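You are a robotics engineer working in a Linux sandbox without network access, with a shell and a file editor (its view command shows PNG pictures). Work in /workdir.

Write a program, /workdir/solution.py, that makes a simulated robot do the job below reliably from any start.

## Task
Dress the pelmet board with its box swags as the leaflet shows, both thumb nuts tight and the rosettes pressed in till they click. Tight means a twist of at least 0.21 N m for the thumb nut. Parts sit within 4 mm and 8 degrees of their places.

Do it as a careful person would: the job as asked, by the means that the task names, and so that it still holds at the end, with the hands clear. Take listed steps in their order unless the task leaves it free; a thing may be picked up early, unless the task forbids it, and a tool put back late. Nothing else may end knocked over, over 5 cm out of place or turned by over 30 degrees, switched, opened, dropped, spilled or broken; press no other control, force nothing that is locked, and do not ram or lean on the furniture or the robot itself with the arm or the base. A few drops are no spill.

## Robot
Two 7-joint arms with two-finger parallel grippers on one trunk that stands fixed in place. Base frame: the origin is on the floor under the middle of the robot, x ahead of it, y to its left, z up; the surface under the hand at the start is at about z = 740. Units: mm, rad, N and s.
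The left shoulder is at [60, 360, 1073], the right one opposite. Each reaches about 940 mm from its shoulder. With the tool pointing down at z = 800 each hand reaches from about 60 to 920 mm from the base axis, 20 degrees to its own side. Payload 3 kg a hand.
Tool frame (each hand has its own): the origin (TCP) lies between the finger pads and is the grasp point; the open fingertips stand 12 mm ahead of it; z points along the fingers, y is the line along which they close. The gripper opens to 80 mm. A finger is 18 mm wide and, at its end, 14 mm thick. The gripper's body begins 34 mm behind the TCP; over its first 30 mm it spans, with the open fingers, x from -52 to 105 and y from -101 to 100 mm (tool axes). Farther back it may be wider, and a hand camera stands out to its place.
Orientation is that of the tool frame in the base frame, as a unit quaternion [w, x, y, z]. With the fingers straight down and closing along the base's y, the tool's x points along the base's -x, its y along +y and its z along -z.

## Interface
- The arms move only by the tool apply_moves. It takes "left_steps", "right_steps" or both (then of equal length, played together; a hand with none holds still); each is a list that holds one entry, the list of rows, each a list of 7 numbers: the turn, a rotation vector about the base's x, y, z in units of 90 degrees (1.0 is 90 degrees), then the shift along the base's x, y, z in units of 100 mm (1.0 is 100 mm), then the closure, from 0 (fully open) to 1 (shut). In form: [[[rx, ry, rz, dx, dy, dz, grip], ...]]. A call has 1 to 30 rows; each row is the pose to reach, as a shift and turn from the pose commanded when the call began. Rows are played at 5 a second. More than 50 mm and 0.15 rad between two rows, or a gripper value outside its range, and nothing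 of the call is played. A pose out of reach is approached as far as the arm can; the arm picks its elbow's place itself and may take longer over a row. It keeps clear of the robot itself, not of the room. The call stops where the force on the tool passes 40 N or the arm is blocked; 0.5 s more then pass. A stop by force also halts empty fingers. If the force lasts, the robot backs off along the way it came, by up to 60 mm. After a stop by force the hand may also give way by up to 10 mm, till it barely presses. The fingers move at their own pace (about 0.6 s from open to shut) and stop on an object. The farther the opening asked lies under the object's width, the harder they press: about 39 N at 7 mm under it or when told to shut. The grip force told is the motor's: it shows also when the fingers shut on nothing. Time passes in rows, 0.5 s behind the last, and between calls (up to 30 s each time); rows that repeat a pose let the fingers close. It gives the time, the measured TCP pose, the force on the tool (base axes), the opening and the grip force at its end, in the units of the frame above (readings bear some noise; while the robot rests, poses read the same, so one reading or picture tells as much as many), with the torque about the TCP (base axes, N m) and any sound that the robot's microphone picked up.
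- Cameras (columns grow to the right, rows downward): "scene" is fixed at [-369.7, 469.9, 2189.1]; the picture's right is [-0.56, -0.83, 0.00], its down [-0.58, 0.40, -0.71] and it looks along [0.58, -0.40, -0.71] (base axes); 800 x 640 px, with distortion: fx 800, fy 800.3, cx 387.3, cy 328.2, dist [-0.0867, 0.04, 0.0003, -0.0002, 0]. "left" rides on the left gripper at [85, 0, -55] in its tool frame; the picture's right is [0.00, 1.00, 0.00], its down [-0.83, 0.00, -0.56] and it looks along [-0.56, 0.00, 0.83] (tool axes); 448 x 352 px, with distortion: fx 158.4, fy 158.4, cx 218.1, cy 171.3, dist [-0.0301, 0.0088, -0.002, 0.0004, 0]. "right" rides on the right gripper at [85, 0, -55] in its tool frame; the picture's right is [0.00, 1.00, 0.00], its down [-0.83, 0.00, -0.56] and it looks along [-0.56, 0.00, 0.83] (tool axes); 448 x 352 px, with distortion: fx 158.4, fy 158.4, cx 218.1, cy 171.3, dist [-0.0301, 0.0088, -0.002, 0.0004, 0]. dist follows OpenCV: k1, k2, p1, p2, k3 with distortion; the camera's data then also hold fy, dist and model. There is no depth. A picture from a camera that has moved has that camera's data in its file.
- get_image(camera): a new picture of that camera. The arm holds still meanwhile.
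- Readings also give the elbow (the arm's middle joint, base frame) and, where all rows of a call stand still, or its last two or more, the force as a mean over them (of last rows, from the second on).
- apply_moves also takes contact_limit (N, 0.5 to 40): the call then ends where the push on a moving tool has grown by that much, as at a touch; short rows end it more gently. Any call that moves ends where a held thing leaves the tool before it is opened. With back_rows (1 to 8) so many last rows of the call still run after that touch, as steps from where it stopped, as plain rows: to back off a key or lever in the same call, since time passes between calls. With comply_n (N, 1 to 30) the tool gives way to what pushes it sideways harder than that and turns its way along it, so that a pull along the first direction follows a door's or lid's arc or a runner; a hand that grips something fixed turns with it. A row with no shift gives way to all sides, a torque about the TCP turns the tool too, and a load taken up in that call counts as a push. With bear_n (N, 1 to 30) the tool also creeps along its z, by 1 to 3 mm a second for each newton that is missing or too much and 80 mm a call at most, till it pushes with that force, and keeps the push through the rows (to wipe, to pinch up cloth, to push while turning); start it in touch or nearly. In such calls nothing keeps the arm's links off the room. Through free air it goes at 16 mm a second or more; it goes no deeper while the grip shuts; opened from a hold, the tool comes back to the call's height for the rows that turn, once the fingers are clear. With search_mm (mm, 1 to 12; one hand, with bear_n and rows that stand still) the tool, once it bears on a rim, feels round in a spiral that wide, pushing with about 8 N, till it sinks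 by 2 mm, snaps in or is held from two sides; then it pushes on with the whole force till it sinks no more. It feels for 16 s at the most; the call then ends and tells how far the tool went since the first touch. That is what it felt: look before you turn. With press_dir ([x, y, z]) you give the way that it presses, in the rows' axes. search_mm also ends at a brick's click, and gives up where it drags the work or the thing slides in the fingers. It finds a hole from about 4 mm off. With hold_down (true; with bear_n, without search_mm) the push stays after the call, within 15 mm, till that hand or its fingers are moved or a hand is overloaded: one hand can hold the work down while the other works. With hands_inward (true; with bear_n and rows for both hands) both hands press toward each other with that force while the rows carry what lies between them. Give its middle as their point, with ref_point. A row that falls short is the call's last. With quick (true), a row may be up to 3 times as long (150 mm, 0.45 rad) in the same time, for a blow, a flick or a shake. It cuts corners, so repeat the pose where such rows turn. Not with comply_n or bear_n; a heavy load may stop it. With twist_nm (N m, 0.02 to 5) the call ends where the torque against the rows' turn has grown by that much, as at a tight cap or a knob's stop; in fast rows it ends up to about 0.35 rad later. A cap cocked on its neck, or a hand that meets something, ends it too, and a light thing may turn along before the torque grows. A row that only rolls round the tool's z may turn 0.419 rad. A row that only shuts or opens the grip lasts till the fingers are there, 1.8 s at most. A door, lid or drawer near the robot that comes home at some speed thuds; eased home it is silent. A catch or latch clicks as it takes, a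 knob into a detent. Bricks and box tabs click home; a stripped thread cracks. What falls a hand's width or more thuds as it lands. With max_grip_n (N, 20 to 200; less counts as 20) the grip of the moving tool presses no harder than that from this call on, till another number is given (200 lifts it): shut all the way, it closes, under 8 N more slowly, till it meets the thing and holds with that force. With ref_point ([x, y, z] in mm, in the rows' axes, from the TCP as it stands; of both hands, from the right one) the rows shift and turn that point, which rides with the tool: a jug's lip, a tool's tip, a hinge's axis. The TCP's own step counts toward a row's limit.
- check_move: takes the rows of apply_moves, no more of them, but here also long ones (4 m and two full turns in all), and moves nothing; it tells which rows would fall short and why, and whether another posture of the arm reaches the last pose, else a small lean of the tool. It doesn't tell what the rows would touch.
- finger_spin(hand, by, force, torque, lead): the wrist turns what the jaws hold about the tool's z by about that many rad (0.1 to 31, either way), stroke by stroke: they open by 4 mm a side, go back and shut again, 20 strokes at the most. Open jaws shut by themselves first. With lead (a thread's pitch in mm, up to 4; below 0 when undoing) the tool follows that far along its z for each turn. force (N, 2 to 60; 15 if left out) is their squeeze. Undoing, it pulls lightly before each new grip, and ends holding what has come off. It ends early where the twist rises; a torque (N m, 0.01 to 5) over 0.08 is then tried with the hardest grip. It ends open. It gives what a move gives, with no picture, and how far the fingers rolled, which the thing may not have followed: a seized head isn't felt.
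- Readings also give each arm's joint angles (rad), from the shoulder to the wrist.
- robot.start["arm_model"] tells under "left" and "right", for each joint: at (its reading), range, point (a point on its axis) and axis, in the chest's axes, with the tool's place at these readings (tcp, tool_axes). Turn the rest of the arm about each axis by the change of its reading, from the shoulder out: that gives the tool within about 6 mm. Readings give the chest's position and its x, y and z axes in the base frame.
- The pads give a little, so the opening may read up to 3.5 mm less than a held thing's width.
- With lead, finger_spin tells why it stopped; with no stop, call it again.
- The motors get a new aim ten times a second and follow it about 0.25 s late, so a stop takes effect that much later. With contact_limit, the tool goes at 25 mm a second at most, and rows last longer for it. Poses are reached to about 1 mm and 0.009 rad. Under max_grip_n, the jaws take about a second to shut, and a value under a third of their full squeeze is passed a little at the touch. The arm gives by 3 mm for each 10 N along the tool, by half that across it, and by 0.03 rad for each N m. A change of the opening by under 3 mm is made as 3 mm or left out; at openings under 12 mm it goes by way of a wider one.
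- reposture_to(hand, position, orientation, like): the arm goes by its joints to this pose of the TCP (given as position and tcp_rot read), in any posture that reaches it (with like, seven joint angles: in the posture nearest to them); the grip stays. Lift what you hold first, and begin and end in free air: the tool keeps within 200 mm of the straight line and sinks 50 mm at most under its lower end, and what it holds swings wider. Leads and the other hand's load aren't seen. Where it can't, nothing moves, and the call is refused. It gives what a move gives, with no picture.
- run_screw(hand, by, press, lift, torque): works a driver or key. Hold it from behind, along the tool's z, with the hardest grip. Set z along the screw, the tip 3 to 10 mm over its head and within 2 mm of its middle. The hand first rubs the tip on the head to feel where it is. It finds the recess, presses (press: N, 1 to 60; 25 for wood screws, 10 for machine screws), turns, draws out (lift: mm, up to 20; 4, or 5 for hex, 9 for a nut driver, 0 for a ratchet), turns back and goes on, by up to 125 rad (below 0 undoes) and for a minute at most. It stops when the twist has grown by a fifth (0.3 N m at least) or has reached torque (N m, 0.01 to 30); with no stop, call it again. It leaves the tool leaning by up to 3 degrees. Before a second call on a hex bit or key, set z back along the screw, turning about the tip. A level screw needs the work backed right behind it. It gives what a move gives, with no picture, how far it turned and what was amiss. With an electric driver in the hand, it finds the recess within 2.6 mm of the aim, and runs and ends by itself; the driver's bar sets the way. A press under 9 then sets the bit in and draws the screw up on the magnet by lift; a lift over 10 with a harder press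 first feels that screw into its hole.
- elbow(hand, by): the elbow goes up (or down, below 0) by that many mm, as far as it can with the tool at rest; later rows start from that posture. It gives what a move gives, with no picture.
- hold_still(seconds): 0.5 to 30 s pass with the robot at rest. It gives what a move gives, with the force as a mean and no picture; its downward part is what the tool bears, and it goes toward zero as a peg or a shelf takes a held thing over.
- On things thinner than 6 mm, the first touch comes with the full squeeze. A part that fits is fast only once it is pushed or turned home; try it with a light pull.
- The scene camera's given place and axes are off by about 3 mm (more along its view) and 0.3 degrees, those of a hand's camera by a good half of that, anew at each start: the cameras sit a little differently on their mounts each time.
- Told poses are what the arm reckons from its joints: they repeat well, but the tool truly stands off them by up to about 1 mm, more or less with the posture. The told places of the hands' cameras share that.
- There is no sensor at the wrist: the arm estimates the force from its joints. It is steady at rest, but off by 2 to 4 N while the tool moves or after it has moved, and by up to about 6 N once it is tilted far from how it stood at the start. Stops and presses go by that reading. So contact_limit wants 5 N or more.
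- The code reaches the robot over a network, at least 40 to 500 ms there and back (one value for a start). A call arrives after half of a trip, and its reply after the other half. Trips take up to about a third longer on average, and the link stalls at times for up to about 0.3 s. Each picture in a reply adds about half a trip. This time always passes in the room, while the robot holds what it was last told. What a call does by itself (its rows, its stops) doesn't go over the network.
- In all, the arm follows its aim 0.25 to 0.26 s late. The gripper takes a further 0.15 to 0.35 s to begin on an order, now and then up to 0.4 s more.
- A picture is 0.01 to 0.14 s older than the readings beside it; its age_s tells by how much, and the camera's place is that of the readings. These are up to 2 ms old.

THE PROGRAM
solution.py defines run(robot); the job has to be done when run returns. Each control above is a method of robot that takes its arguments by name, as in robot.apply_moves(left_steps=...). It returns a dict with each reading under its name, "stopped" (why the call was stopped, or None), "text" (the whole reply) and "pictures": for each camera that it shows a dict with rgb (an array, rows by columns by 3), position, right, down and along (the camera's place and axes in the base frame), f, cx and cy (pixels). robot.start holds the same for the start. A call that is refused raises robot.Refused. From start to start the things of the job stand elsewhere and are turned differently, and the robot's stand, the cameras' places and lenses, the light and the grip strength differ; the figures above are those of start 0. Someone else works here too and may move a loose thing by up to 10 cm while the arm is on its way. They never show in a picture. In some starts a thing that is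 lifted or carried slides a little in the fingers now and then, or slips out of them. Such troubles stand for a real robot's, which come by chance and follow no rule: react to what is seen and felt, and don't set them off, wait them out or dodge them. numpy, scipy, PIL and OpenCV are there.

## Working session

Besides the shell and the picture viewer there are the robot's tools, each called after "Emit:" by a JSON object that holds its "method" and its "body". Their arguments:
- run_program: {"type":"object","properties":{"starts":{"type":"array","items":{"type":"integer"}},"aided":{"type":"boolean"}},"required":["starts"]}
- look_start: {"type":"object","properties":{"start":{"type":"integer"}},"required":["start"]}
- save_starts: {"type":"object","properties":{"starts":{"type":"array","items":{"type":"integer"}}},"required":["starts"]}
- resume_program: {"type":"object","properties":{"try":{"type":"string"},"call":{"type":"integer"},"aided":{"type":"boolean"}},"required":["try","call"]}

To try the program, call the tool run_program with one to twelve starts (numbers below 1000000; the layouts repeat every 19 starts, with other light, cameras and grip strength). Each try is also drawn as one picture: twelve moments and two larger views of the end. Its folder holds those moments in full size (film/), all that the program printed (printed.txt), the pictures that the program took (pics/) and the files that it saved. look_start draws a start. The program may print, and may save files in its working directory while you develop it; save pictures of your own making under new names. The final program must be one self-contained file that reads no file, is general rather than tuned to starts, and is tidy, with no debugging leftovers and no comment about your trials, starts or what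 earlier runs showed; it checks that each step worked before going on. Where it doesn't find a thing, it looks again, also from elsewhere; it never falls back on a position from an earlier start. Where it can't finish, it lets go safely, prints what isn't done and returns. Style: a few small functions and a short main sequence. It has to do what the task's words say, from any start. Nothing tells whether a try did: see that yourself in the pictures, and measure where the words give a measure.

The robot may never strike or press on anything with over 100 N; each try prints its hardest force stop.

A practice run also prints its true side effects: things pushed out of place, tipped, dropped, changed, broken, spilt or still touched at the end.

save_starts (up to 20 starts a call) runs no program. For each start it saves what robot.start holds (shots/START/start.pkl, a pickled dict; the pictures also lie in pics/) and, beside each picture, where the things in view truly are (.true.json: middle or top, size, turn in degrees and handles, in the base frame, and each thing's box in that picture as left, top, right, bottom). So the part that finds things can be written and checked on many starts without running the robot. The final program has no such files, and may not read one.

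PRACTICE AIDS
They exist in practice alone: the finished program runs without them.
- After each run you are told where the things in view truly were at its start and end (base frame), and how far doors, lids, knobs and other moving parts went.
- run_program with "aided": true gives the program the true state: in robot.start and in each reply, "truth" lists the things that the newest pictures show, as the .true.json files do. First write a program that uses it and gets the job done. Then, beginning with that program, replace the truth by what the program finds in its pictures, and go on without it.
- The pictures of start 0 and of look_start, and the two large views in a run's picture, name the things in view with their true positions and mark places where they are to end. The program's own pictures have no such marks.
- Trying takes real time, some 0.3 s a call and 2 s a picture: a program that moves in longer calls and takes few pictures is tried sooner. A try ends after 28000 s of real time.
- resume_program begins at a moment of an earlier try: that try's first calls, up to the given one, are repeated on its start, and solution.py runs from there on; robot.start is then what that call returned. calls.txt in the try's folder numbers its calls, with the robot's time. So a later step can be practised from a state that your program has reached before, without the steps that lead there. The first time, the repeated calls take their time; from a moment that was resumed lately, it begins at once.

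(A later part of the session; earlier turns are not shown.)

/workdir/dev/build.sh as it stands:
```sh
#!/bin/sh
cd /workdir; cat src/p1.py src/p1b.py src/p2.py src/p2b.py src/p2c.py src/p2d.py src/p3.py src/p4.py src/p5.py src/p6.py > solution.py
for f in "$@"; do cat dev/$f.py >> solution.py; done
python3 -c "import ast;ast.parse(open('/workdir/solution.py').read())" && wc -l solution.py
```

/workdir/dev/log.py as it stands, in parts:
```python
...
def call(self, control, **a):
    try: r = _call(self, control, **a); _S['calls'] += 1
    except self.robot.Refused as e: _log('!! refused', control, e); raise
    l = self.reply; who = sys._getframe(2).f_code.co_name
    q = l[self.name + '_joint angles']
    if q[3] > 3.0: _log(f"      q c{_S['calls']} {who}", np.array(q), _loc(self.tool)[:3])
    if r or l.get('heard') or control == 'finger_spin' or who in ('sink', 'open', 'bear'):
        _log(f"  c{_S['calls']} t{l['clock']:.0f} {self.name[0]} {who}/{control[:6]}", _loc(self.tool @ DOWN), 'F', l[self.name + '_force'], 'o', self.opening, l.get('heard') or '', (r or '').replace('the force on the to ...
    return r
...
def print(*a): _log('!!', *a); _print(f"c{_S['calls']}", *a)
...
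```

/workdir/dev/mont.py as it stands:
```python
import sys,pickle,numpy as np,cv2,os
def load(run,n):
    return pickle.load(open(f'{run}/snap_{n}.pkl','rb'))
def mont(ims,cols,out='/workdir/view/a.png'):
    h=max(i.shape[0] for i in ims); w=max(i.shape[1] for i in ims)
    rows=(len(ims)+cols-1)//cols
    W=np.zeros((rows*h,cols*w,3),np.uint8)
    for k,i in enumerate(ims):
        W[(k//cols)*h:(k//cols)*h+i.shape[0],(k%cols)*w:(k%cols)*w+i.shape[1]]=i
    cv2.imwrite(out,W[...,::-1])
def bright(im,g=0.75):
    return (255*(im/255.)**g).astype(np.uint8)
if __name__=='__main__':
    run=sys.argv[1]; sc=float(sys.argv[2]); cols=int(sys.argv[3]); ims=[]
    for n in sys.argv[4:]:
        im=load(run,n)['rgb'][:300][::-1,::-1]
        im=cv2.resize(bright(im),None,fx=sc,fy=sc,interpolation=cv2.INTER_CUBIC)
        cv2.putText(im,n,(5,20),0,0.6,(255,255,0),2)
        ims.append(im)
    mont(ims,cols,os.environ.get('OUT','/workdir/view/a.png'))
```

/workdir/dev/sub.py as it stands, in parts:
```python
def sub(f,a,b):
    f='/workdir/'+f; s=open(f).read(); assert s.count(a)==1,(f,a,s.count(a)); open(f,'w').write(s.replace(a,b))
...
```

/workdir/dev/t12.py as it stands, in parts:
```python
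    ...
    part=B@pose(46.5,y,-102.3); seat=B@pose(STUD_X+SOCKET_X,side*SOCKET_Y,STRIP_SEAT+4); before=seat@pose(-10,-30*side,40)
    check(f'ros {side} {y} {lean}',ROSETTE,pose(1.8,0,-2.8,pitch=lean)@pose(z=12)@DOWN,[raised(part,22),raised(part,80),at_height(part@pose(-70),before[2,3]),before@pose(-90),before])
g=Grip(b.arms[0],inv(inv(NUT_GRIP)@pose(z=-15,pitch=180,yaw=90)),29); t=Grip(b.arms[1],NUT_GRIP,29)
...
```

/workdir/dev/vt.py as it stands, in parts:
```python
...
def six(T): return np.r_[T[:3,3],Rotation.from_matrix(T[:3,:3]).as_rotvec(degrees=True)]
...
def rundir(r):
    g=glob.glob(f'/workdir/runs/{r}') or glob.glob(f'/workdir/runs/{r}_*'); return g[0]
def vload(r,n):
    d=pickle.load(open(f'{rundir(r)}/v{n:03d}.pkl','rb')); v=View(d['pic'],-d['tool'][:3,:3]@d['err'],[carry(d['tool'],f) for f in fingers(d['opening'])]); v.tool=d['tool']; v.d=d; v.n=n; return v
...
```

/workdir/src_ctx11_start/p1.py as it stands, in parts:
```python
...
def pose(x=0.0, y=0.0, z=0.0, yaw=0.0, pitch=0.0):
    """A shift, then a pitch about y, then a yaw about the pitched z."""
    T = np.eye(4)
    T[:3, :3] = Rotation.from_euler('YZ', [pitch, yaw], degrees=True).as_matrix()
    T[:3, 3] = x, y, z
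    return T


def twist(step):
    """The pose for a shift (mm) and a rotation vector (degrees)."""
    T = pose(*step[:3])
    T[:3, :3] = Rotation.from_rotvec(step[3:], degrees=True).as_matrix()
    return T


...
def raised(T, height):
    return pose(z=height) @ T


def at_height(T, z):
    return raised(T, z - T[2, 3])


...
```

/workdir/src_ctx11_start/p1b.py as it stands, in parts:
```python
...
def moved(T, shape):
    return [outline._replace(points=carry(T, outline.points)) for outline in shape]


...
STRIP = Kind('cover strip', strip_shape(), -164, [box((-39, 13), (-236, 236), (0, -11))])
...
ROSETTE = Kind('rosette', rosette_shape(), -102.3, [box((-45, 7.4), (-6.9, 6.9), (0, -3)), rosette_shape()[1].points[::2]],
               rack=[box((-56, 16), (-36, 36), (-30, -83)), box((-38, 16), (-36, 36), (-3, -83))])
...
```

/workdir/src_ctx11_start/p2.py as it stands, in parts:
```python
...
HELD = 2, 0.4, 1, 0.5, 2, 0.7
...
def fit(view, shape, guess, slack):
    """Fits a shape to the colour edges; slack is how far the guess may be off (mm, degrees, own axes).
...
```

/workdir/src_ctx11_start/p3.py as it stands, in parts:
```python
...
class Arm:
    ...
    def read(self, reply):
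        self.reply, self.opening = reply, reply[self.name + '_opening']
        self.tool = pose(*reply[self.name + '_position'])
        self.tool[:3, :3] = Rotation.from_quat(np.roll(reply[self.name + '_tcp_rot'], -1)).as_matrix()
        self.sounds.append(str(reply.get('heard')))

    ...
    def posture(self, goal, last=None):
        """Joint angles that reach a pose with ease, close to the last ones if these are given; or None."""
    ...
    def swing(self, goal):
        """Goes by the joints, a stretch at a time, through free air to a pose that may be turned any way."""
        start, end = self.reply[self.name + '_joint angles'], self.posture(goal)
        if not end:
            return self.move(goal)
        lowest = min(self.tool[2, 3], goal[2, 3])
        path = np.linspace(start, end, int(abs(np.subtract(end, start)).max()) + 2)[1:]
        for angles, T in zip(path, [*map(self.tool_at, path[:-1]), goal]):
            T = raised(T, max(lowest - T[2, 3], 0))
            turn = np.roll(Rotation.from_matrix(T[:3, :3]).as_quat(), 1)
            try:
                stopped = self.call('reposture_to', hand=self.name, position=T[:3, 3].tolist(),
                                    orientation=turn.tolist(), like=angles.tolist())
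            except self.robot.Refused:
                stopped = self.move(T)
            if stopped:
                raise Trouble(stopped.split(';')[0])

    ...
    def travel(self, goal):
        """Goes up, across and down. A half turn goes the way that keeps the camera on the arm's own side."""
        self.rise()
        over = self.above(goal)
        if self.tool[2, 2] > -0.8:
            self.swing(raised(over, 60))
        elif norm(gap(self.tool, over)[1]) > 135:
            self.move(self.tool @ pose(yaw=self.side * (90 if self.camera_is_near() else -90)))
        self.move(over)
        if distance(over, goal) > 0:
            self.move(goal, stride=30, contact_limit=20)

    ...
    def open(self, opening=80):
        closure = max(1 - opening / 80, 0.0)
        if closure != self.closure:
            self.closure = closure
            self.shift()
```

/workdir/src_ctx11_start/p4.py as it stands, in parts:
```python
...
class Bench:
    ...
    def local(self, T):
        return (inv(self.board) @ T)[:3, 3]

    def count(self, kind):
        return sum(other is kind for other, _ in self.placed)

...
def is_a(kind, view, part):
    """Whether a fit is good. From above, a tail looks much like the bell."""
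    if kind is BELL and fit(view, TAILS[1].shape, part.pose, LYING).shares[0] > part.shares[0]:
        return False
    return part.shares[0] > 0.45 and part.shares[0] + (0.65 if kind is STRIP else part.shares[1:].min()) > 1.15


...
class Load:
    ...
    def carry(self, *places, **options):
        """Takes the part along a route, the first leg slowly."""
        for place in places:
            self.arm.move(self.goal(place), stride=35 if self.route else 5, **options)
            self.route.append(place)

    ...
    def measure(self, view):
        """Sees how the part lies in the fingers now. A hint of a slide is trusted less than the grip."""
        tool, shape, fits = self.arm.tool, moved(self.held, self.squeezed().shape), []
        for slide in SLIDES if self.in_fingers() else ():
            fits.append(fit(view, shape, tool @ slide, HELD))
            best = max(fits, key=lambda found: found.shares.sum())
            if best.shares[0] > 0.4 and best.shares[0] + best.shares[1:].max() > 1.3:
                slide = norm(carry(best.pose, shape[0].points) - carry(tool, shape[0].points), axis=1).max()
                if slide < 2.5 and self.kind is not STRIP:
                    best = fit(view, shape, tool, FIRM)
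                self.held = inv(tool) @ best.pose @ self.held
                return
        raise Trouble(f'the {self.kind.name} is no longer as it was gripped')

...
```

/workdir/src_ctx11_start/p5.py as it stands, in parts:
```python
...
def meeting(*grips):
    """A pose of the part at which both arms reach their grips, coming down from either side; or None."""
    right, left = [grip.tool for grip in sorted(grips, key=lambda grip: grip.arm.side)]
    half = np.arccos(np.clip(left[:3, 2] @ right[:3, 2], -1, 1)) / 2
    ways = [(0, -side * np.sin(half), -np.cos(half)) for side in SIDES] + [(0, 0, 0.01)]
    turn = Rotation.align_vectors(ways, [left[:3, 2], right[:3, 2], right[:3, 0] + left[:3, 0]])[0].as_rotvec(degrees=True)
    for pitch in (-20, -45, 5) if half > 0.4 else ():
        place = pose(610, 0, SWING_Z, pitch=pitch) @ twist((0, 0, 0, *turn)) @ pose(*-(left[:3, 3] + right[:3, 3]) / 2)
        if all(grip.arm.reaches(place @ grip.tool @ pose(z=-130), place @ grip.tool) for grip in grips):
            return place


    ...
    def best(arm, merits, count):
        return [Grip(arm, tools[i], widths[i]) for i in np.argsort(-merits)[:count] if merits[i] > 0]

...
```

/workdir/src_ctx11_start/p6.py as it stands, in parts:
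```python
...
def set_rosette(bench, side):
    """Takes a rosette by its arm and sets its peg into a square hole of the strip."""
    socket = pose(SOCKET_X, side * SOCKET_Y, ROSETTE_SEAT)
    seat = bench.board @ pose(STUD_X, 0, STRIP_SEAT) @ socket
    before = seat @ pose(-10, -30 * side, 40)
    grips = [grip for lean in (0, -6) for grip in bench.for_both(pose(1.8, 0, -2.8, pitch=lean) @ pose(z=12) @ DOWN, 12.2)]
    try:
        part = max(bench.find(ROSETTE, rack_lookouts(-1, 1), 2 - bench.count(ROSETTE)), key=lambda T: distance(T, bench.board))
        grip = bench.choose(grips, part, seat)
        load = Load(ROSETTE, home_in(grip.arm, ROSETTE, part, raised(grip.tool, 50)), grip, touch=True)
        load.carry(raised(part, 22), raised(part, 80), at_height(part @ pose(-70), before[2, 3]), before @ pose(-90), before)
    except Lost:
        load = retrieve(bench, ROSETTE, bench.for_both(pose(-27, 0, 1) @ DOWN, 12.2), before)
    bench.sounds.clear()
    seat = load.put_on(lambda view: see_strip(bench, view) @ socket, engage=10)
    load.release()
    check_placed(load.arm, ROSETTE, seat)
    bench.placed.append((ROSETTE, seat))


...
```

View /workdir/view/a.png

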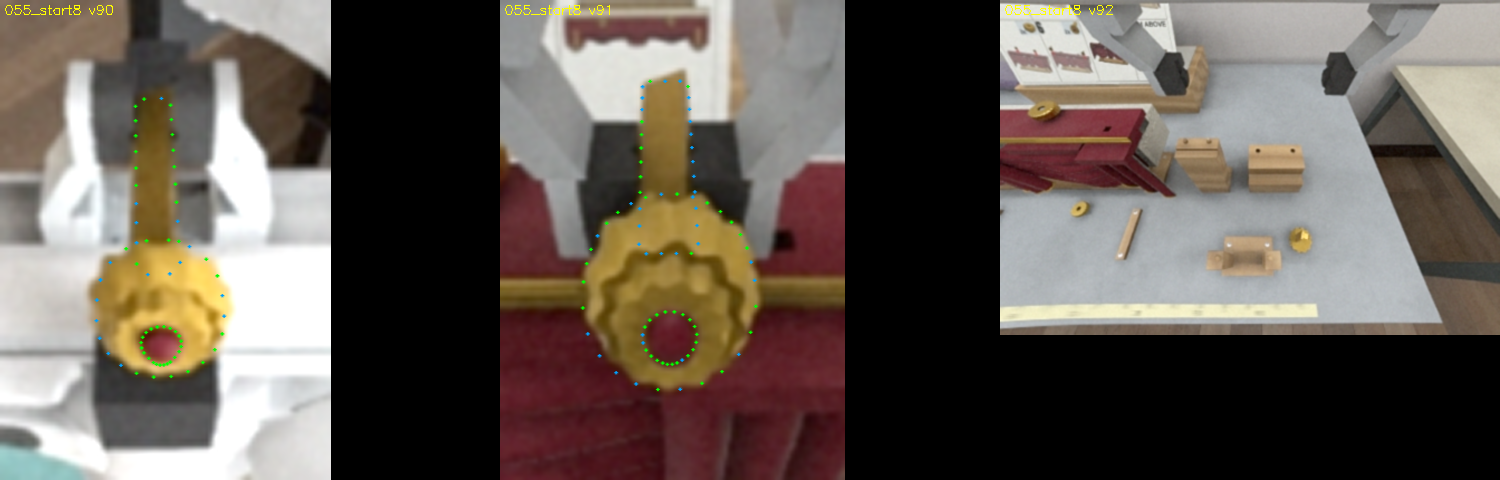

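```bash
cd /workdir/dev && cat > t13.py <<'EOF'
from vt import *
import sys
for r,n in (('055_start8',91),('055_start9',None)):
    H=pickle.load(open(f'{rundir(r)}/held.pkl','rb'))
    H=[h for h in H if h[1]=='rosette']
    for n,name,hand_,held,op in H:
        v=vload(r,n); tool=v.tool
        change=inv(held)@np.diag([1,min(op/12.2,1),1,1])@held
        shape=moved(held,moved(change,ROSETTE.shape))
        print(r,n,op)
        for lab,sl in [('0',pose())]+[(f'roll{a}',twist((0,0,0,a,0,0))) for a in (-18,-10,10,18)]+[(f'p{a}',pose(pitch=a)) for a in (-6,6)]:
            f=fit(v,shape,tool@sl,HELD); print('  ',lab,six(inv(tool)@f.pose).round(1),f.shares)
EOF
python3 t13.py
```

```text
055_start8 68 8.2
   0 [ 0.7  0.1 -0.1 -0.   0.9  0.1] [0.71 0.69 1.  ]
   roll-18 [  0.2  -0.3  -0.3 -18.    0.   -0.6] [0.03 0.25 0.14]
   roll-10 [ 0.7 -0.8 -0.6 -9.7  0.  -0.9] [0.55 0.51 0.86]
   roll10 [ 0.6  0.8 -0.7  9.7 -0.2  1.1] [0.45 0.49 0.73]
   roll18 [ 0.3  0.3 -0.2 18.   0.2  0.7] [0.   0.22 0.14]
   p-6 [ 0.6  0.1 -0.4 -0.  -3.   0.2] [0.79 0.37 0.64]
   p6 [ 0.   0.1  0.7 -0.   4.  -0. ] [0.69 0.51 0.14]
055_start8 91 8.3
   0 [-0.2 -0.5  0.3  0.1 -1.9 -0.7] [0.29 0.67 0.86]
   roll-18 [  0.8  -0.1   0.2 -18.   -0.5  -0.1] [0.48 0.15 0.09]
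   roll-10 [  0.3  -0.1   0.2 -10.   -0.2  -0.3] [0.48 0.24 0.14]
   roll10 [ 0.6  0.3 -0.3 10.  -1.3 -0.2] [0.42 0.47 0.73]
   roll18 [ 0.9  0.6 -0.3 17.9 -0.7  0.3] [0.55 0.42 0.45]
   p-6 [ 0.1 -0.5 -0.4  0.1 -4.1 -0.6] [0.33 0.7  0.77]
   p6 [ 0.9 -0.2  0.9  0.   4.2 -0.6] [0.44 0.18 0.7 ]
055_start9 214 7.9
   0 [-0.5 -0.5  0.2  0.1 -1.6 -0.8] [0.39 0.67 0.82]
   roll-18 [  0.9  -0.3  -0.  -18.   -0.4  -0. ] [0.61 0.21 0.09]
   roll-10 [  0.4  -0.4   0.2 -10.   -0.4  -0.4] [0.65 0.43 0.18]
   roll10 [-0.1  0.3  0.1  9.9 -0.9  0.3] [0.58 0.4  0.82]
   roll18 [ 0.5  0.5 -0.5 17.9 -0.8  0. ] [0.65 0.46 0.32]
   p-6 [-0.1 -0.5  0.   0.2 -5.2 -0.7] [0.33 0.52 0.73]
   p6 [ 1.1 -0.3  0.6  0.1  4.3 -0.7] [0.5  0.29 0.86]
```

```bash
cd /workdir && cat dev/sub.py && python3 - <<'EOF'
import sys; sys.path.insert(0,'dev')
from sub import sub
sub('p4', """    return part.shares[0] > 0.45 and part.shares[0] + (0.65 if kind is STRIP else part.shares[1:].min()) > 1.15
""", """    rim, *marks = part.shares
    return rim > 0.45 and rim + (0.65 if kind is STRIP else np.mean(marks) - 0.1 if kind is ROSETTE else min(marks)) > 1.15
""")
sub('p4', """            if best.shares[0] > 0.4 and best.shares[0] + best.shares[1:].max() > 1.3:
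""", """            rim, *marks = best.shares
            if rim > 0.4 and rim + max(marks) > 1.3 or rim + sum(marks) > 1.75:
""")
sub('p5', "right[:3, 0] + left[:3, 0]])", "right[:3, 0] + 0.9 * left[:3, 0]])")
sub('p3', """        self.reply, self.opening = reply, reply[self.name + '_opening']
""", """        self.reply, self.opening, self.angles = reply, reply[self.name + '_opening'], reply[self.name + '_joint angles']
""")
sub('p3', "start, end = self.reply[self.name + '_joint angles'], self.posture(goal)", "start, end = self.angles, self.posture(goal)")
sub('p3', """        if self.tool[2, 2] > -0.8:
""", """        if self.tool[2, 2] > -0.8 or abs(self.angles[2]) > 1.3:
""")
sub('p6', "at_height(part @ pose(-70), before[2, 3]), before @ pose(-90), before)", "front, before @ pose(-90), before)")
sub('p6', """        load.carry(raised(part, 22), raised(part, 80), front""", """        front = at_height(part @ pose(-110, -110 * np.sign(bench.local(part)[1])), before[2, 3])
        load.carry(raised(part, 22), raised(part, 80), front""")
EOF
sed -i 's/at_height(part@pose(-70),before\[2,3\])/at_height(part@pose(-110,110),before[2,3])/' dev/t12.py; cd dev && python3 t12.py
```

```text
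def sub(f,a,b):
    f='/workdir/'+f; s=open(f).read(); assert s.count(a)==1,(f,a,s.count(a)); open(f,'w').write(s.replace(a,b))
def between(f,a,b,new):
    f='/workdir/'+f; s=open(f).read(); assert s.count(a)==1,(f,a,s.count(a)); i=s.index(a); k=s.index(b,i) if b else len(s); open(f,'w').write(s[:i]+new+s[k:])
ros 1 -404 0 ['1/9', '15/15', '15/15', '15/15']
ros 1 -404 -6 ['-7/9', '15/15', '15/15', '15/15']
ros 1 -476 0 ['15/9', '15/15', '15/15', '15/15']
ros 1 -476 -6 ['15/9', '15/15', '15/15', '15/15']
ros -1 -404 0 ['1/9', '15/15', '15/15', '15/15']
ros -1 -404 -6 ['-7/9', '15/15', '15/15', '15/15']
ros -1 -476 0 ['15/9', '15/15', '15/15', '15/15']
ros -1 -476 -6 ['15/9', '15/15', '15/15', '15/15']
[[[0.4, 0.9, 0.0, 610.0], [-0.0, 0.0, 1.0, -9.8], [0.9, -0.4, 0.0, 1184.6]], [[-0.9, -0.4, 0.0, 610.0], [0.0, 0.0, -1.0, 9.8], [0.4, -0.9, 0.0, 1184.6]]] [14.5]
[[[-0.9, -0.4, 0.0, 610.0], [-0.0, -0.0, -1.0, 9.8], [0.4, -0.9, 0.0, 1184.6]], [[0.4, 0.9, -0.0, 610.0], [0.0, 0.0, 1.0, -9.8], [0.9, -0.4, -0.0, 1184.6]]] [14.5]
270 [14. 38. 40.]Traceback (most recent call last):
  File "<stdin>", line 3, in <module>
  File "/workdir/dev/sub.py", line 2, in sub
    f='/workdir/'+f; s=open(f).read(); assert s.count(a)==1,(f,a,s.count(a)); open(f,'w').write(s.replace(a,b))
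                       ~~~~^^^
FileNotFoundError: [Errno 2] No such file or directory: '/workdir/p4'
```

```bash
cd /workdir && cat > dev/sub.py <<'EOF'
def _p(f): return '/workdir/' + (f if '.' in f else f'src/{f}.py')
def sub(f,a,b):
    f=_p(f); s=open(f).read(); assert s.count(a)==1,(f,a,s.count(a)); open(f,'w').write(s.replace(a,b))
def between(f,a,b,new):
    f=_p(f); s=open(f).read(); assert s.count(a)==1,(f,a,s.count(a)); i=s.index(a); k=s.index(b,i) if b else len(s); open(f,'w').write(s[:i]+new+s[k:])
EOF
python3 - <<'EOF'
import sys; sys.path.insert(0,'dev')
from sub import sub
sub('p4', """    return part.shares[0] > 0.45 and part.shares[0] + (0.65 if kind is STRIP else part.shares[1:].min()) > 1.15
""", """    rim, *marks = part.shares
    return rim > 0.45 and rim + (0.65 if kind is STRIP else np.mean(marks) - 0.1 if kind is ROSETTE else min(marks)) > 1.15
""")
sub('p4', """            if best.shares[0] > 0.4 and best.shares[0] + best.shares[1:].max() > 1.3:
""", """            rim, *marks = best.shares
            if rim > 0.4 and rim + max(marks) > 1.3 or rim + sum(marks) > 1.75:
""")
sub('p5', "right[:3, 0] + left[:3, 0]])", "right[:3, 0] + 0.9 * left[:3, 0]])")
sub('p3', """        self.reply, self.opening = reply, reply[self.name + '_opening']
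""", """        self.reply, self.opening, self.angles = reply, reply[self.name + '_opening'], reply[self.name + '_joint angles']
""")
sub('p3', "start, end = self.reply[self.name + '_joint angles'], self.posture(goal)", "start, end = self.angles, self.posture(goal)")
sub('p3', """        if self.tool[2, 2] > -0.8:
""", """        if self.tool[2, 2] > -0.8 or abs(self.angles[2]) > 1.3:
""")
sub('p6', "at_height(part @ pose(-70), before[2, 3]), before @ pose(-90), before)", "front, before @ pose(-90), before)")
sub('p6', """        load.carry(raised(part, 22), raised(part, 80), front""", """        front = at_height(part @ pose(-110, -110 * np.sign(bench.local(part)[1])), before[2, 3])
        load.carry(raised(part, 22), raised(part, 80), front""")
sub('dev/log.py', """    if q[3] > 3.0: _log""", """    if q[3] > 3.0 or control == 'reposture_to' and sys._getframe(2).f_code.co_name == 'travel': _log""")
EOF
dev/build.sh log
```

```text
1500 solution.py
```

Emit:
{"method": "run_program", "body": {"starts": [212,213,214,215,216,217,218,219,220,221,222,224]}}

```text
start 212: the program ran to its end; ended at 1020 s after 402 calls; force stops 0; side effects: none; picture: runs/057_start212/film.png
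truly, at the start (base frame, mm): sample swag middle [587.0, 235.0, 815.0], turned -90.0 degrees; sample swag middle [587.0, -535.0, 815.0], turned -90.0 degrees; pleated tail middle [733.0, 160.0, 832.0], turned -90.0 degrees; pleated tail middle [733.0, -460.0, 832.0], turned -90.0 degrees; fabric bell middle [732.0, 260.0, 858.0], turned -90.0 degrees; cover strip middle [657.0, -127.0, 756.0], turned -90.0 degrees; thumb nut middle [576.0, -159.0, 747.0], turned -100.0 degrees; gold rosette middle [760.0, -554.0, 814.0], turned -90.0 degrees; thumb nut middle [569.0, -102.0, 747.0], turned -119.0 degrees; gold rosette middle [760.0, -626.0, 814.0], turned -90.0 degrees
truly, at the end (base frame, mm): sample swag middle [726.0, -36.0, 870.0], turned -90.0 degrees; sample swag middle [726.0, -265.0, 870.0], turned -90.0 degrees; pleated tail middle [723.0, 52.0, 852.0], turned -90.0 degrees; pleated tail middle [723.0, -352.0, 852.0], turned -90.0 degrees; fabric bell middle [722.0, -150.0, 877.0], turned -90.0 degrees; cover strip middle [751.0, -150.0, 943.0], turned -90.0 degrees; thumb nut middle [764.0, -40.0, 956.0], turned -112.0 degrees; gold rosette middle [715.0, -352.0, 943.0], turned -90.0 degrees; thumb nut middle [764.0, -260.0, 956.0], turned -99.0 degrees; gold rosette middle [714.0, 52.0, 943.0], turned -90.0 degrees
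c37 the thumb nut is not where it was; 5 more tries

start 213: the program ran to its end; ended at 1042 s after 352 calls; force stops 0; side effects: none; picture: runs/057_start213/film.png
truly, at the start (base frame, mm): sample swag middle [587.0, 235.0, 815.0], turned -90.0 degrees; sample swag middle [587.0, -535.0, 815.0], turned -90.0 degrees; pleated tail middle [733.0, 160.0, 832.0], turned -90.0 degrees; pleated tail middle [733.0, -460.0, 832.0], turned -90.0 degrees; fabric bell middle [732.0, 260.0, 858.0], turned -90.0 degrees; cover strip middle [667.0, -142.0, 756.0], turned -99.0 degrees; thumb nut middle [555.0, -64.0, 747.0], turned -104.0 degrees; gold rosette middle [760.0, -554.0, 814.0], turned -90.0 degrees; thumb nut middle [551.0, -140.0, 747.0], turned -95.0 degrees; gold rosette middle [760.0, -626.0, 814.0], turned -90.0 degrees
truly, at the end (base frame, mm): sample swag middle [727.0, -36.0, 870.0], turned -90.0 degrees; sample swag middle [726.0, -264.0, 870.0], turned -90.0 degrees; pleated tail middle [723.0, 52.0, 852.0], turned -90.0 degrees; pleated tail middle [723.0, -353.0, 852.0], turned -90.0 degrees; fabric bell middle [722.0, -150.0, 877.0], turned -90.0 degrees; cover strip middle [751.0, -150.0, 943.0], turned -90.0 degrees; thumb nut middle [764.0, -40.0, 956.0], turned -125.0 degrees; gold rosette middle [714.0, -351.0, 943.0], turned -90.0 degrees; thumb nut middle [764.0, -260.0, 956.0], turned -111.0 degrees; gold rosette middle [715.0, 53.0, 943.0], turned -91.0 degrees

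start 214: the program ran to its end; ended at 1036 s after 372 calls; force stops 0; side effects: none; picture: runs/057_start214/film.png
truly, at the start (base frame, mm): sample swag middle [587.0, 235.0, 815.0], turned -90.0 degrees; sample swag middle [587.0, -535.0, 815.0], turned -90.0 degrees; pleated tail middle [733.0, 160.0, 832.0], turned -90.0 degrees; pleated tail middle [733.0, -460.0, 832.0], turned -90.0 degrees; fabric bell middle [732.0, 260.0, 858.0], turned -90.0 degrees; cover strip middle [641.0, -157.0, 756.0], turned -87.0 degrees; thumb nut middle [552.0, -100.0, 747.0], turned -100.0 degrees; gold rosette middle [761.0, -554.0, 814.0], turned -90.0 degrees; thumb nut middle [552.0, -173.0, 747.0], turned -115.0 degrees; gold rosette middle [761.0, -626.0, 814.0], turned -90.0 degrees
truly, at the end (base frame, mm): sample swag middle [726.0, -35.0, 870.0], turned -90.0 degrees; sample swag middle [727.0, -264.0, 870.0], turned -90.0 degrees; pleated tail middle [723.0, 53.0, 851.0], turned -90.0 degrees; pleated tail middle [723.0, -352.0, 852.0], turned -90.0 degrees; fabric bell middle [721.0, -151.0, 877.0], turned -90.0 degrees; cover strip middle [752.0, -149.0, 943.0], turned -90.0 degrees; thumb nut middle [764.0, -260.0, 956.0], turned -111.0 degrees; gold rosette middle [715.0, -351.0, 943.0], turned -90.0 degrees; thumb nut middle [764.0, -40.0, 956.0], turned -123.0 degrees; gold rosette middle [715.0, 53.0, 943.0], turned -90.0 degrees

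start 215: the program ran to its end; ended at 1054 s after 351 calls; force stops 0; side effects: none; picture: runs/057_start215/film.png
truly, at the start (base frame, mm): sample swag middle [587.0, 235.0, 815.0], turned -90.0 degrees; sample swag middle [587.0, -535.0, 815.0], turned -90.0 degrees; pleated tail middle [733.0, 160.0, 832.0], turned -90.0 degrees; pleated tail middle [733.0, -460.0, 832.0], turned -90.0 degrees; fabric bell middle [732.0, 260.0, 858.0], turned -90.0 degrees; cover strip middle [679.0, -151.0, 756.0], turned -88.0 degrees; thumb nut middle [558.0, -123.0, 747.0], turned -122.0 degrees; gold rosette middle [760.0, -554.0, 814.0], turned -90.0 degrees; thumb nut middle [561.0, -233.0, 747.0], turned -81.0 degrees; gold rosette middle [760.0, -626.0, 814.0], turned -90.0 degrees
truly, at the end (base frame, mm): sample swag middle [727.0, -36.0, 870.0], turned -90.0 degrees; sample swag middle [726.0, -265.0, 870.0], turned -90.0 degrees; pleated tail middle [724.0, 52.0, 852.0], turned -90.0 degrees; pleated tail middle [722.0, -353.0, 852.0], turned -90.0 degrees; fabric bell middle [722.0, -151.0, 878.0], turned -90.0 degrees; cover strip middle [751.0, -150.0, 943.0], turned -90.0 degrees; thumb nut middle [764.0, -40.0, 956.0], turned -135.0 degrees; gold rosette middle [714.0, -352.0, 943.0], turned -90.0 degrees; thumb nut middle [764.0, -260.0, 956.0], turned -91.0 degrees; gold rosette middle [715.0, 52.0, 943.0], turned -90.0 degrees

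start 216: the program ran to its end; ended at 1132 s after 503 calls; force stops 1, the hardest at 41 N; side effects: none; picture: runs/057_start216/film.png
truly, at the start (base frame, mm): sample swag middle [587.0, 235.0, 815.0], turned -90.0 degrees; sample swag middle [587.0, -535.0, 815.0], turned -90.0 degrees; pleated tail middle [733.0, 160.0, 832.0], turned -90.0 degrees; pleated tail middle [733.0, -460.0, 832.0], turned -90.0 degrees; fabric bell middle [732.0, 260.0, 858.0], turned -90.0 degrees; cover strip middle [650.0, -135.0, 756.0], turned -86.0 degrees; thumb nut middle [554.0, -52.0, 747.0], turned -74.0 degrees; gold rosette middle [760.0, -554.0, 814.0], turned -90.0 degrees; thumb nut middle [550.0, -140.0, 747.0], turned -80.0 degrees; gold rosette middle [760.0, -626.0, 814.0], turned -90.0 degrees
truly, at the end (base frame, mm): sample swag middle [727.0, -36.0, 870.0], turned -90.0 degrees; sample swag middle [727.0, -264.0, 870.0], turned -90.0 degrees; pleated tail middle [723.0, 52.0, 851.0], turned -92.0 degrees; pleated tail middle [723.0, -351.0, 852.0], turned -91.0 degrees; fabric bell middle [721.0, -151.0, 877.0], turned -90.0 degrees; cover strip middle [751.0, -149.0, 943.0], turned -90.0 degrees; thumb nut middle [764.0, -260.0, 956.0], turned -81.0 degrees; gold rosette middle [760.0, -554.0, 814.0], turned -90.0 degrees; thumb nut middle [590.0, -189.0, 754.0], turned -67.0 degrees; gold rosette middle [760.0, -626.0, 814.0], turned -90.0 degrees
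c137 stopped in row 6 (left hand): the held thing left the tool; 5 more tries
c253 stopped in row 3 (right hand): the held thing left the tool; 5 more tries
c349 no thumb nut is to be seen; 5 more tries
c379 no thumb nut is to be seen; 4 more tries
c409 no thumb nut is to be seen; 3 more tries
c442 no thumb nut is to be seen; 2 more tries
c472 no thumb nut is to be seen; 1 more tries
c502 no thumb nut is to be seen; 0 more tries
c502 Gave up: no thumb nut is to be seen. Not done: the left thumb nut, tightening it, the left rosette, pressing it in, the right rosette, pressing it in

start 217: the program ran to its end; ended at 972 s after 350 calls; force stops 0; side effects: none; picture: runs/057_start217/film.png
truly, at the start (base frame, mm): sample swag middle [587.0, 235.0, 815.0], turned -90.0 degrees; sample swag middle [587.0, -535.0, 815.0], turned -90.0 degrees; pleated tail middle [733.0, 160.0, 832.0], turned -90.0 degrees; pleated tail middle [733.0, -460.0, 832.0], turned -90.0 degrees; fabric bell middle [732.0, 260.0, 858.0], turned -90.0 degrees; cover strip middle [645.0, -171.0, 756.0], turned -91.0 degrees; thumb nut middle [560.0, -121.0, 747.0], turned -105.0 degrees; gold rosette middle [760.0, -554.0, 814.0], turned -90.0 degrees; thumb nut middle [556.0, -189.0, 747.0], turned -74.0 degrees; gold rosette middle [760.0, -626.0, 814.0], turned -90.0 degrees
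truly, at the end (base frame, mm): sample swag middle [726.0, -36.0, 870.0], turned -90.0 degrees; sample swag middle [726.0, -265.0, 870.0], turned -90.0 degrees; pleated tail middle [723.0, 52.0, 852.0], turned -90.0 degrees; pleated tail middle [723.0, -353.0, 852.0], turned -90.0 degrees; fabric bell middle [722.0, -151.0, 877.0], turned -90.0 degrees; cover strip middle [752.0, -150.0, 943.0], turned -90.0 degrees; thumb nut middle [764.0, -260.0, 956.0], turned -112.0 degrees; gold rosette middle [715.0, -352.0, 943.0], turned -90.0 degrees; thumb nut middle [764.0, -40.0, 956.0], turned -76.0 degrees; gold rosette middle [716.0, 53.0, 943.0], turned -90.0 degrees
c18 the thumb nut is not where it was; 5 more tries

start 218: the program ran to its end; ended at 1093 s after 383 calls; force stops 0; side effects: none; picture: runs/057_start218/film.png
truly, at the start (base frame, mm): sample swag middle [587.0, 235.0, 815.0], turned -90.0 degrees; sample swag middle [587.0, -535.0, 815.0], turned -90.0 degrees; pleated tail middle [733.0, 160.0, 832.0], turned -90.0 degrees; pleated tail middle [733.0, -460.0, 832.0], turned -90.0 degrees; fabric bell middle [732.0, 260.0, 858.0], turned -90.0 degrees; cover strip middle [684.0, -147.0, 756.0], turned -89.0 degrees; thumb nut middle [598.0, -89.0, 747.0], turned -63.0 degrees; gold rosette middle [760.0, -554.0, 814.0], turned -90.0 degrees; thumb nut middle [617.0, -241.0, 747.0], turned -79.0 degrees; gold rosette middle [760.0, -626.0, 814.0], turned -90.0 degrees
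truly, at the end (base frame, mm): sample swag middle [726.0, -37.0, 870.0], turned -90.0 degrees; sample swag middle [727.0, -264.0, 870.0], turned -90.0 degrees; pleated tail middle [723.0, 52.0, 852.0], turned -90.0 degrees; pleated tail middle [724.0, -353.0, 852.0], turned -90.0 degrees; fabric bell middle [722.0, -150.0, 877.0], turned -90.0 degrees; cover strip middle [752.0, -150.0, 943.0], turned -90.0 degrees; thumb nut middle [764.0, -40.0, 956.0], turned -77.0 degrees; gold rosette middle [714.0, -352.0, 943.0], turned -90.0 degrees; thumb nut middle [764.0, -260.0, 956.0], turned -90.0 degrees; gold rosette middle [716.0, 52.0, 943.0], turned -90.0 degrees

start 219: the program ran to its end; ended at 1062 s after 392 calls; force stops 0; side effects: none; picture: runs/057_start219/film.png
truly, at the start (base frame, mm): sample swag middle [587.0, 235.0, 815.0], turned -90.0 degrees; sample swag middle [587.0, -535.0, 815.0], turned -90.0 degrees; pleated tail middle [733.0, 160.0, 832.0], turned -90.0 degrees; pleated tail middle [733.0, -460.0, 832.0], turned -90.0 degrees; fabric bell middle [732.0, 260.0, 858.0], turned -90.0 degrees; cover strip middle [641.0, -142.0, 756.0], turned -89.0 degrees; thumb nut middle [546.0, -117.0, 747.0], turned -81.0 degrees; gold rosette middle [760.0, -554.0, 814.0], turned -90.0 degrees; thumb nut middle [577.0, -243.0, 747.0], turned -85.0 degrees; gold rosette middle [760.0, -626.0, 814.0], turned -90.0 degrees
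truly, at the end (base frame, mm): sample swag middle [727.0, -36.0, 870.0], turned -90.0 degrees; sample swag middle [726.0, -265.0, 870.0], turned -90.0 degrees; pleated tail middle [724.0, 52.0, 852.0], turned -90.0 degrees; pleated tail middle [723.0, -353.0, 852.0], turned -90.0 degrees; fabric bell middle [722.0, -151.0, 878.0], turned -90.0 degrees; cover strip middle [751.0, -151.0, 943.0], turned -90.0 degrees; thumb nut middle [764.0, -40.0, 956.0], turned -90.0 degrees; gold rosette middle [713.0, -353.0, 943.0], turned -90.0 degrees; thumb nut middle [764.0, -260.0, 956.0], turned -77.0 degrees; gold rosette middle [715.0, 51.0, 943.0], turned -91.0 degrees

start 220: the program ran to its end; ended at 1066 s after 374 calls; force stops 0; side effects: none; picture: runs/057_start220/film.png
truly, at the start (base frame, mm): sample swag middle [587.0, 235.0, 815.0], turned -90.0 degrees; sample swag middle [587.0, -535.0, 815.0], turned -90.0 degrees; pleated tail middle [733.0, 160.0, 832.0], turned -90.0 degrees; pleated tail middle [733.0, -460.0, 832.0], turned -90.0 degrees; fabric bell middle [732.0, 260.0, 858.0], turned -90.0 degrees; cover strip middle [654.0, -150.0, 756.0], turned -96.0 degrees; thumb nut middle [549.0, -105.0, 747.0], turned -70.0 degrees; gold rosette middle [760.0, -554.0, 814.0], turned -90.0 degrees; thumb nut middle [546.0, -242.0, 747.0], turned -93.0 degrees; gold rosette middle [760.0, -626.0, 814.0], turned -90.0 degrees
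truly, at the end (base frame, mm): sample swag middle [727.0, -36.0, 870.0], turned -90.0 degrees; sample swag middle [727.0, -264.0, 870.0], turned -90.0 degrees; pleated tail middle [723.0, 52.0, 852.0], turned -90.0 degrees; pleated tail middle [722.0, -351.0, 852.0], turned -90.0 degrees; fabric bell middle [722.0, -150.0, 877.0], turned -90.0 degrees; cover strip middle [752.0, -150.0, 943.0], turned -90.0 degrees; thumb nut middle [764.0, -40.0, 956.0], turned -79.0 degrees; gold rosette middle [715.0, -352.0, 943.0], turned -90.0 degrees; thumb nut middle [764.0, -260.0, 956.0], turned -105.0 degrees; gold rosette middle [715.0, 52.0, 943.0], turned -90.0 degrees

start 221: the program ran to its end; ended at 214 s after 75 calls; force stops 0; side effects: none; picture: runs/057_start221/film.png
truly, at the start (base frame, mm): sample swag middle [587.0, 235.0, 815.0], turned -90.0 degrees; sample swag middle [587.0, -535.0, 815.0], turned -90.0 degrees; pleated tail middle [733.0, 160.0, 832.0], turned -90.0 degrees; pleated tail middle [733.0, -460.0, 832.0], turned -90.0 degrees; fabric bell middle [732.0, 260.0, 858.0], turned -90.0 degrees; cover strip middle [676.0, -141.0, 756.0], turned -94.0 degrees; thumb nut middle [555.0, -13.0, 747.0], turned -107.0 degrees; gold rosette middle [760.0, -554.0, 814.0], turned -90.0 degrees; thumb nut middle [550.0, -263.0, 747.0], turned -116.0 degrees; gold rosette middle [760.0, -626.0, 814.0], turned -90.0 degrees
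truly, at the end (base frame, mm): sample swag middle [580.0, 240.0, 820.0], turned -82.0 degrees; sample swag middle [587.0, -535.0, 815.0], turned -90.0 degrees; pleated tail middle [733.0, 160.0, 832.0], turned -90.0 degrees; pleated tail middle [733.0, -460.0, 832.0], turned -90.0 degrees; fabric bell middle [732.0, 260.0, 858.0], turned -90.0 degrees; cover strip middle [676.0, -141.0, 756.0], turned -94.0 degrees; thumb nut middle [560.0, 41.0, 747.0], turned -102.0 degrees; gold rosette middle [760.0, -554.0, 814.0], turned -90.0 degrees; thumb nut middle [550.0, -263.0, 747.0], turned -116.0 degrees; gold rosette middle [760.0, -626.0, 814.0], turned -90.0 degrees
c18 the thumb nut is not where it was; 5 more tries
c29 stopped in row 11 (left hand): the force on the tool changed by as much as was asked; 4 more tries
c40 stopped in row 10 (left hand): the force on the tool changed by as much as was asked; 3 more tries
c51 stopped in row 10 (left hand): the force on the tool changed by as much as was asked; 2 more tries
c62 stopped in row 7 (left hand): the force on the tool changed by as much as was asked; 1 more tries
c73 stopped in row 9 (left hand): the force on the tool changed by as much as was asked; 0 more tries
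c73 Gave up: stopped in row 9 (left hand): the force on the tool changed by as much as was asked. Not done: drawing the strip forward, the left swag, the right swag, the bell, the left tail, the right tail, the cover strip, the right thumb nut, tightening it, the left thumb nut, tightening it, the left rosette, pressing it in, the right rosette, pressing it in

start 222: the program ran to its end; ended at 1275 s after 550 calls; force stops 0; side effects: pm nut1 on the floor; picture: runs/057_start222/film.png
truly, at the start (base frame, mm): sample swag middle [587.0, 235.0, 815.0], turned -90.0 degrees; sample swag middle [587.0, -535.0, 815.0], turned -90.0 degrees; pleated tail middle [733.0, 160.0, 832.0], turned -90.0 degrees; pleated tail middle [733.0, -460.0, 832.0], turned -90.0 degrees; fabric bell middle [732.0, 260.0, 858.0], turned -90.0 degrees; cover strip middle [650.0, -132.0, 756.0], turned -90.0 degrees; thumb nut middle [562.0, -8.0, 747.0], turned -110.0 degrees; gold rosette middle [760.0, -554.0, 814.0], turned -90.0 degrees; thumb nut middle [558.0, -251.0, 747.0], turned -93.0 degrees; gold rosette middle [760.0, -626.0, 814.0], turned -90.0 degrees
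truly, at the end (base frame, mm): sample swag middle [727.0, -36.0, 870.0], turned -90.0 degrees; sample swag middle [727.0, -265.0, 870.0], turned -90.0 degrees; pleated tail middle [724.0, 52.0, 851.0], turned -90.0 degrees; pleated tail middle [723.0, -353.0, 852.0], turned -90.0 degrees; fabric bell middle [722.0, -151.0, 877.0], turned -90.0 degrees; cover strip middle [752.0, -151.0, 943.0], turned -90.0 degrees; thumb nut middle [764.0, -260.0, 956.0], turned -124.0 degrees; gold rosette middle [760.0, -554.0, 814.0], turned -90.0 degrees; gold rosette middle [760.0, -626.0, 814.0], turned -90.0 degrees
c73 stopped in row 6 (left hand): the held thing left the tool; 5 more tries
c85 stopped in row 6 (left hand): the held thing left the tool; 4 more tries
c278 stopped in row 4 (right hand): the held thing left the tool; 5 more tries
c366 the thumb nut lies out of reach; 5 more tries
c402 no thumb nut is to be seen; 4 more tries
c438 no thumb nut is to be seen; 3 more tries
c474 no thumb nut is to be seen; 2 more tries
c513 no thumb nut is to be seen; 1 more tries
c549 no thumb nut is to be seen; 0 more tries
c549 Gave up: no thumb nut is to be seen. Not done: the left thumb nut, tightening it, the left rosette, pressing it in, the right rosette, pressing it in

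start 224: the program ran to its end; ended at 408 s after 197 calls; force stops 0; side effects: none; picture: runs/057_start224/film.png
truly, at the start (base frame, mm): sample swag middle [581.0, -249.0, 815.0], turned -135.0 degrees; sample swag middle [37.0, -793.0, 815.0], turned -135.0 degrees; pleated tail middle [632.0, -405.0, 832.0], turned -135.0 degrees; pleated tail middle [193.0, -844.0, 832.0], turned -135.0 degrees; fabric bell middle [701.0, -334.0, 858.0], turned -135.0 degrees; cover strip middle [365.0, -569.0, 756.0], turned -137.0 degrees; thumb nut middle [324.0, -480.0, 747.0], turned -151.0 degrees; gold rosette middle [146.0, -930.0, 814.0], turned -135.0 degrees; thumb nut middle [244.0, -556.0, 747.0], turned -119.0 degrees; gold rosette middle [95.0, -980.0, 814.0], turned -135.0 degrees
truly, at the end (base frame, mm): sample swag middle [581.0, -249.0, 815.0], turned -135.0 degrees; sample swag middle [37.0, -793.0, 815.0], turned -135.0 degrees; pleated tail middle [632.0, -405.0, 832.0], turned -135.0 degrees; pleated tail middle [193.0, -844.0, 832.0], turned -135.0 degrees; fabric bell middle [701.0, -334.0, 858.0], turned -135.0 degrees; cover strip middle [365.0, -569.0, 756.0], turned -137.0 degrees; thumb nut middle [324.0, -480.0, 747.0], turned -151.0 degrees; gold rosette middle [146.0, -930.0, 814.0], turned -135.0 degrees; thumb nut middle [244.0, -556.0, 747.0], turned -119.0 degrees; gold rosette middle [95.0, -980.0, 814.0], turned -135.0 degrees
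c36 the board is not to be seen; 5 more tries
c68 the board is not to be seen; 4 more tries
c100 the board is not to be seen; 3 more tries
c132 the board is not to be seen; 2 more tries
c164 the board is not to be seen; 1 more tries
c196 the board is not to be seen; 0 more tries
c196 Gave up: the board is not to be seen. Not done: finding the board, drawing the strip forward, the left swag, the right swag, the bell, the left tail, the right tail, the cover strip, the right thumb nut, tightening it, the left thumb nut, tightening it, the left rosette, pressing it in, the right rosette, pressing it in
```

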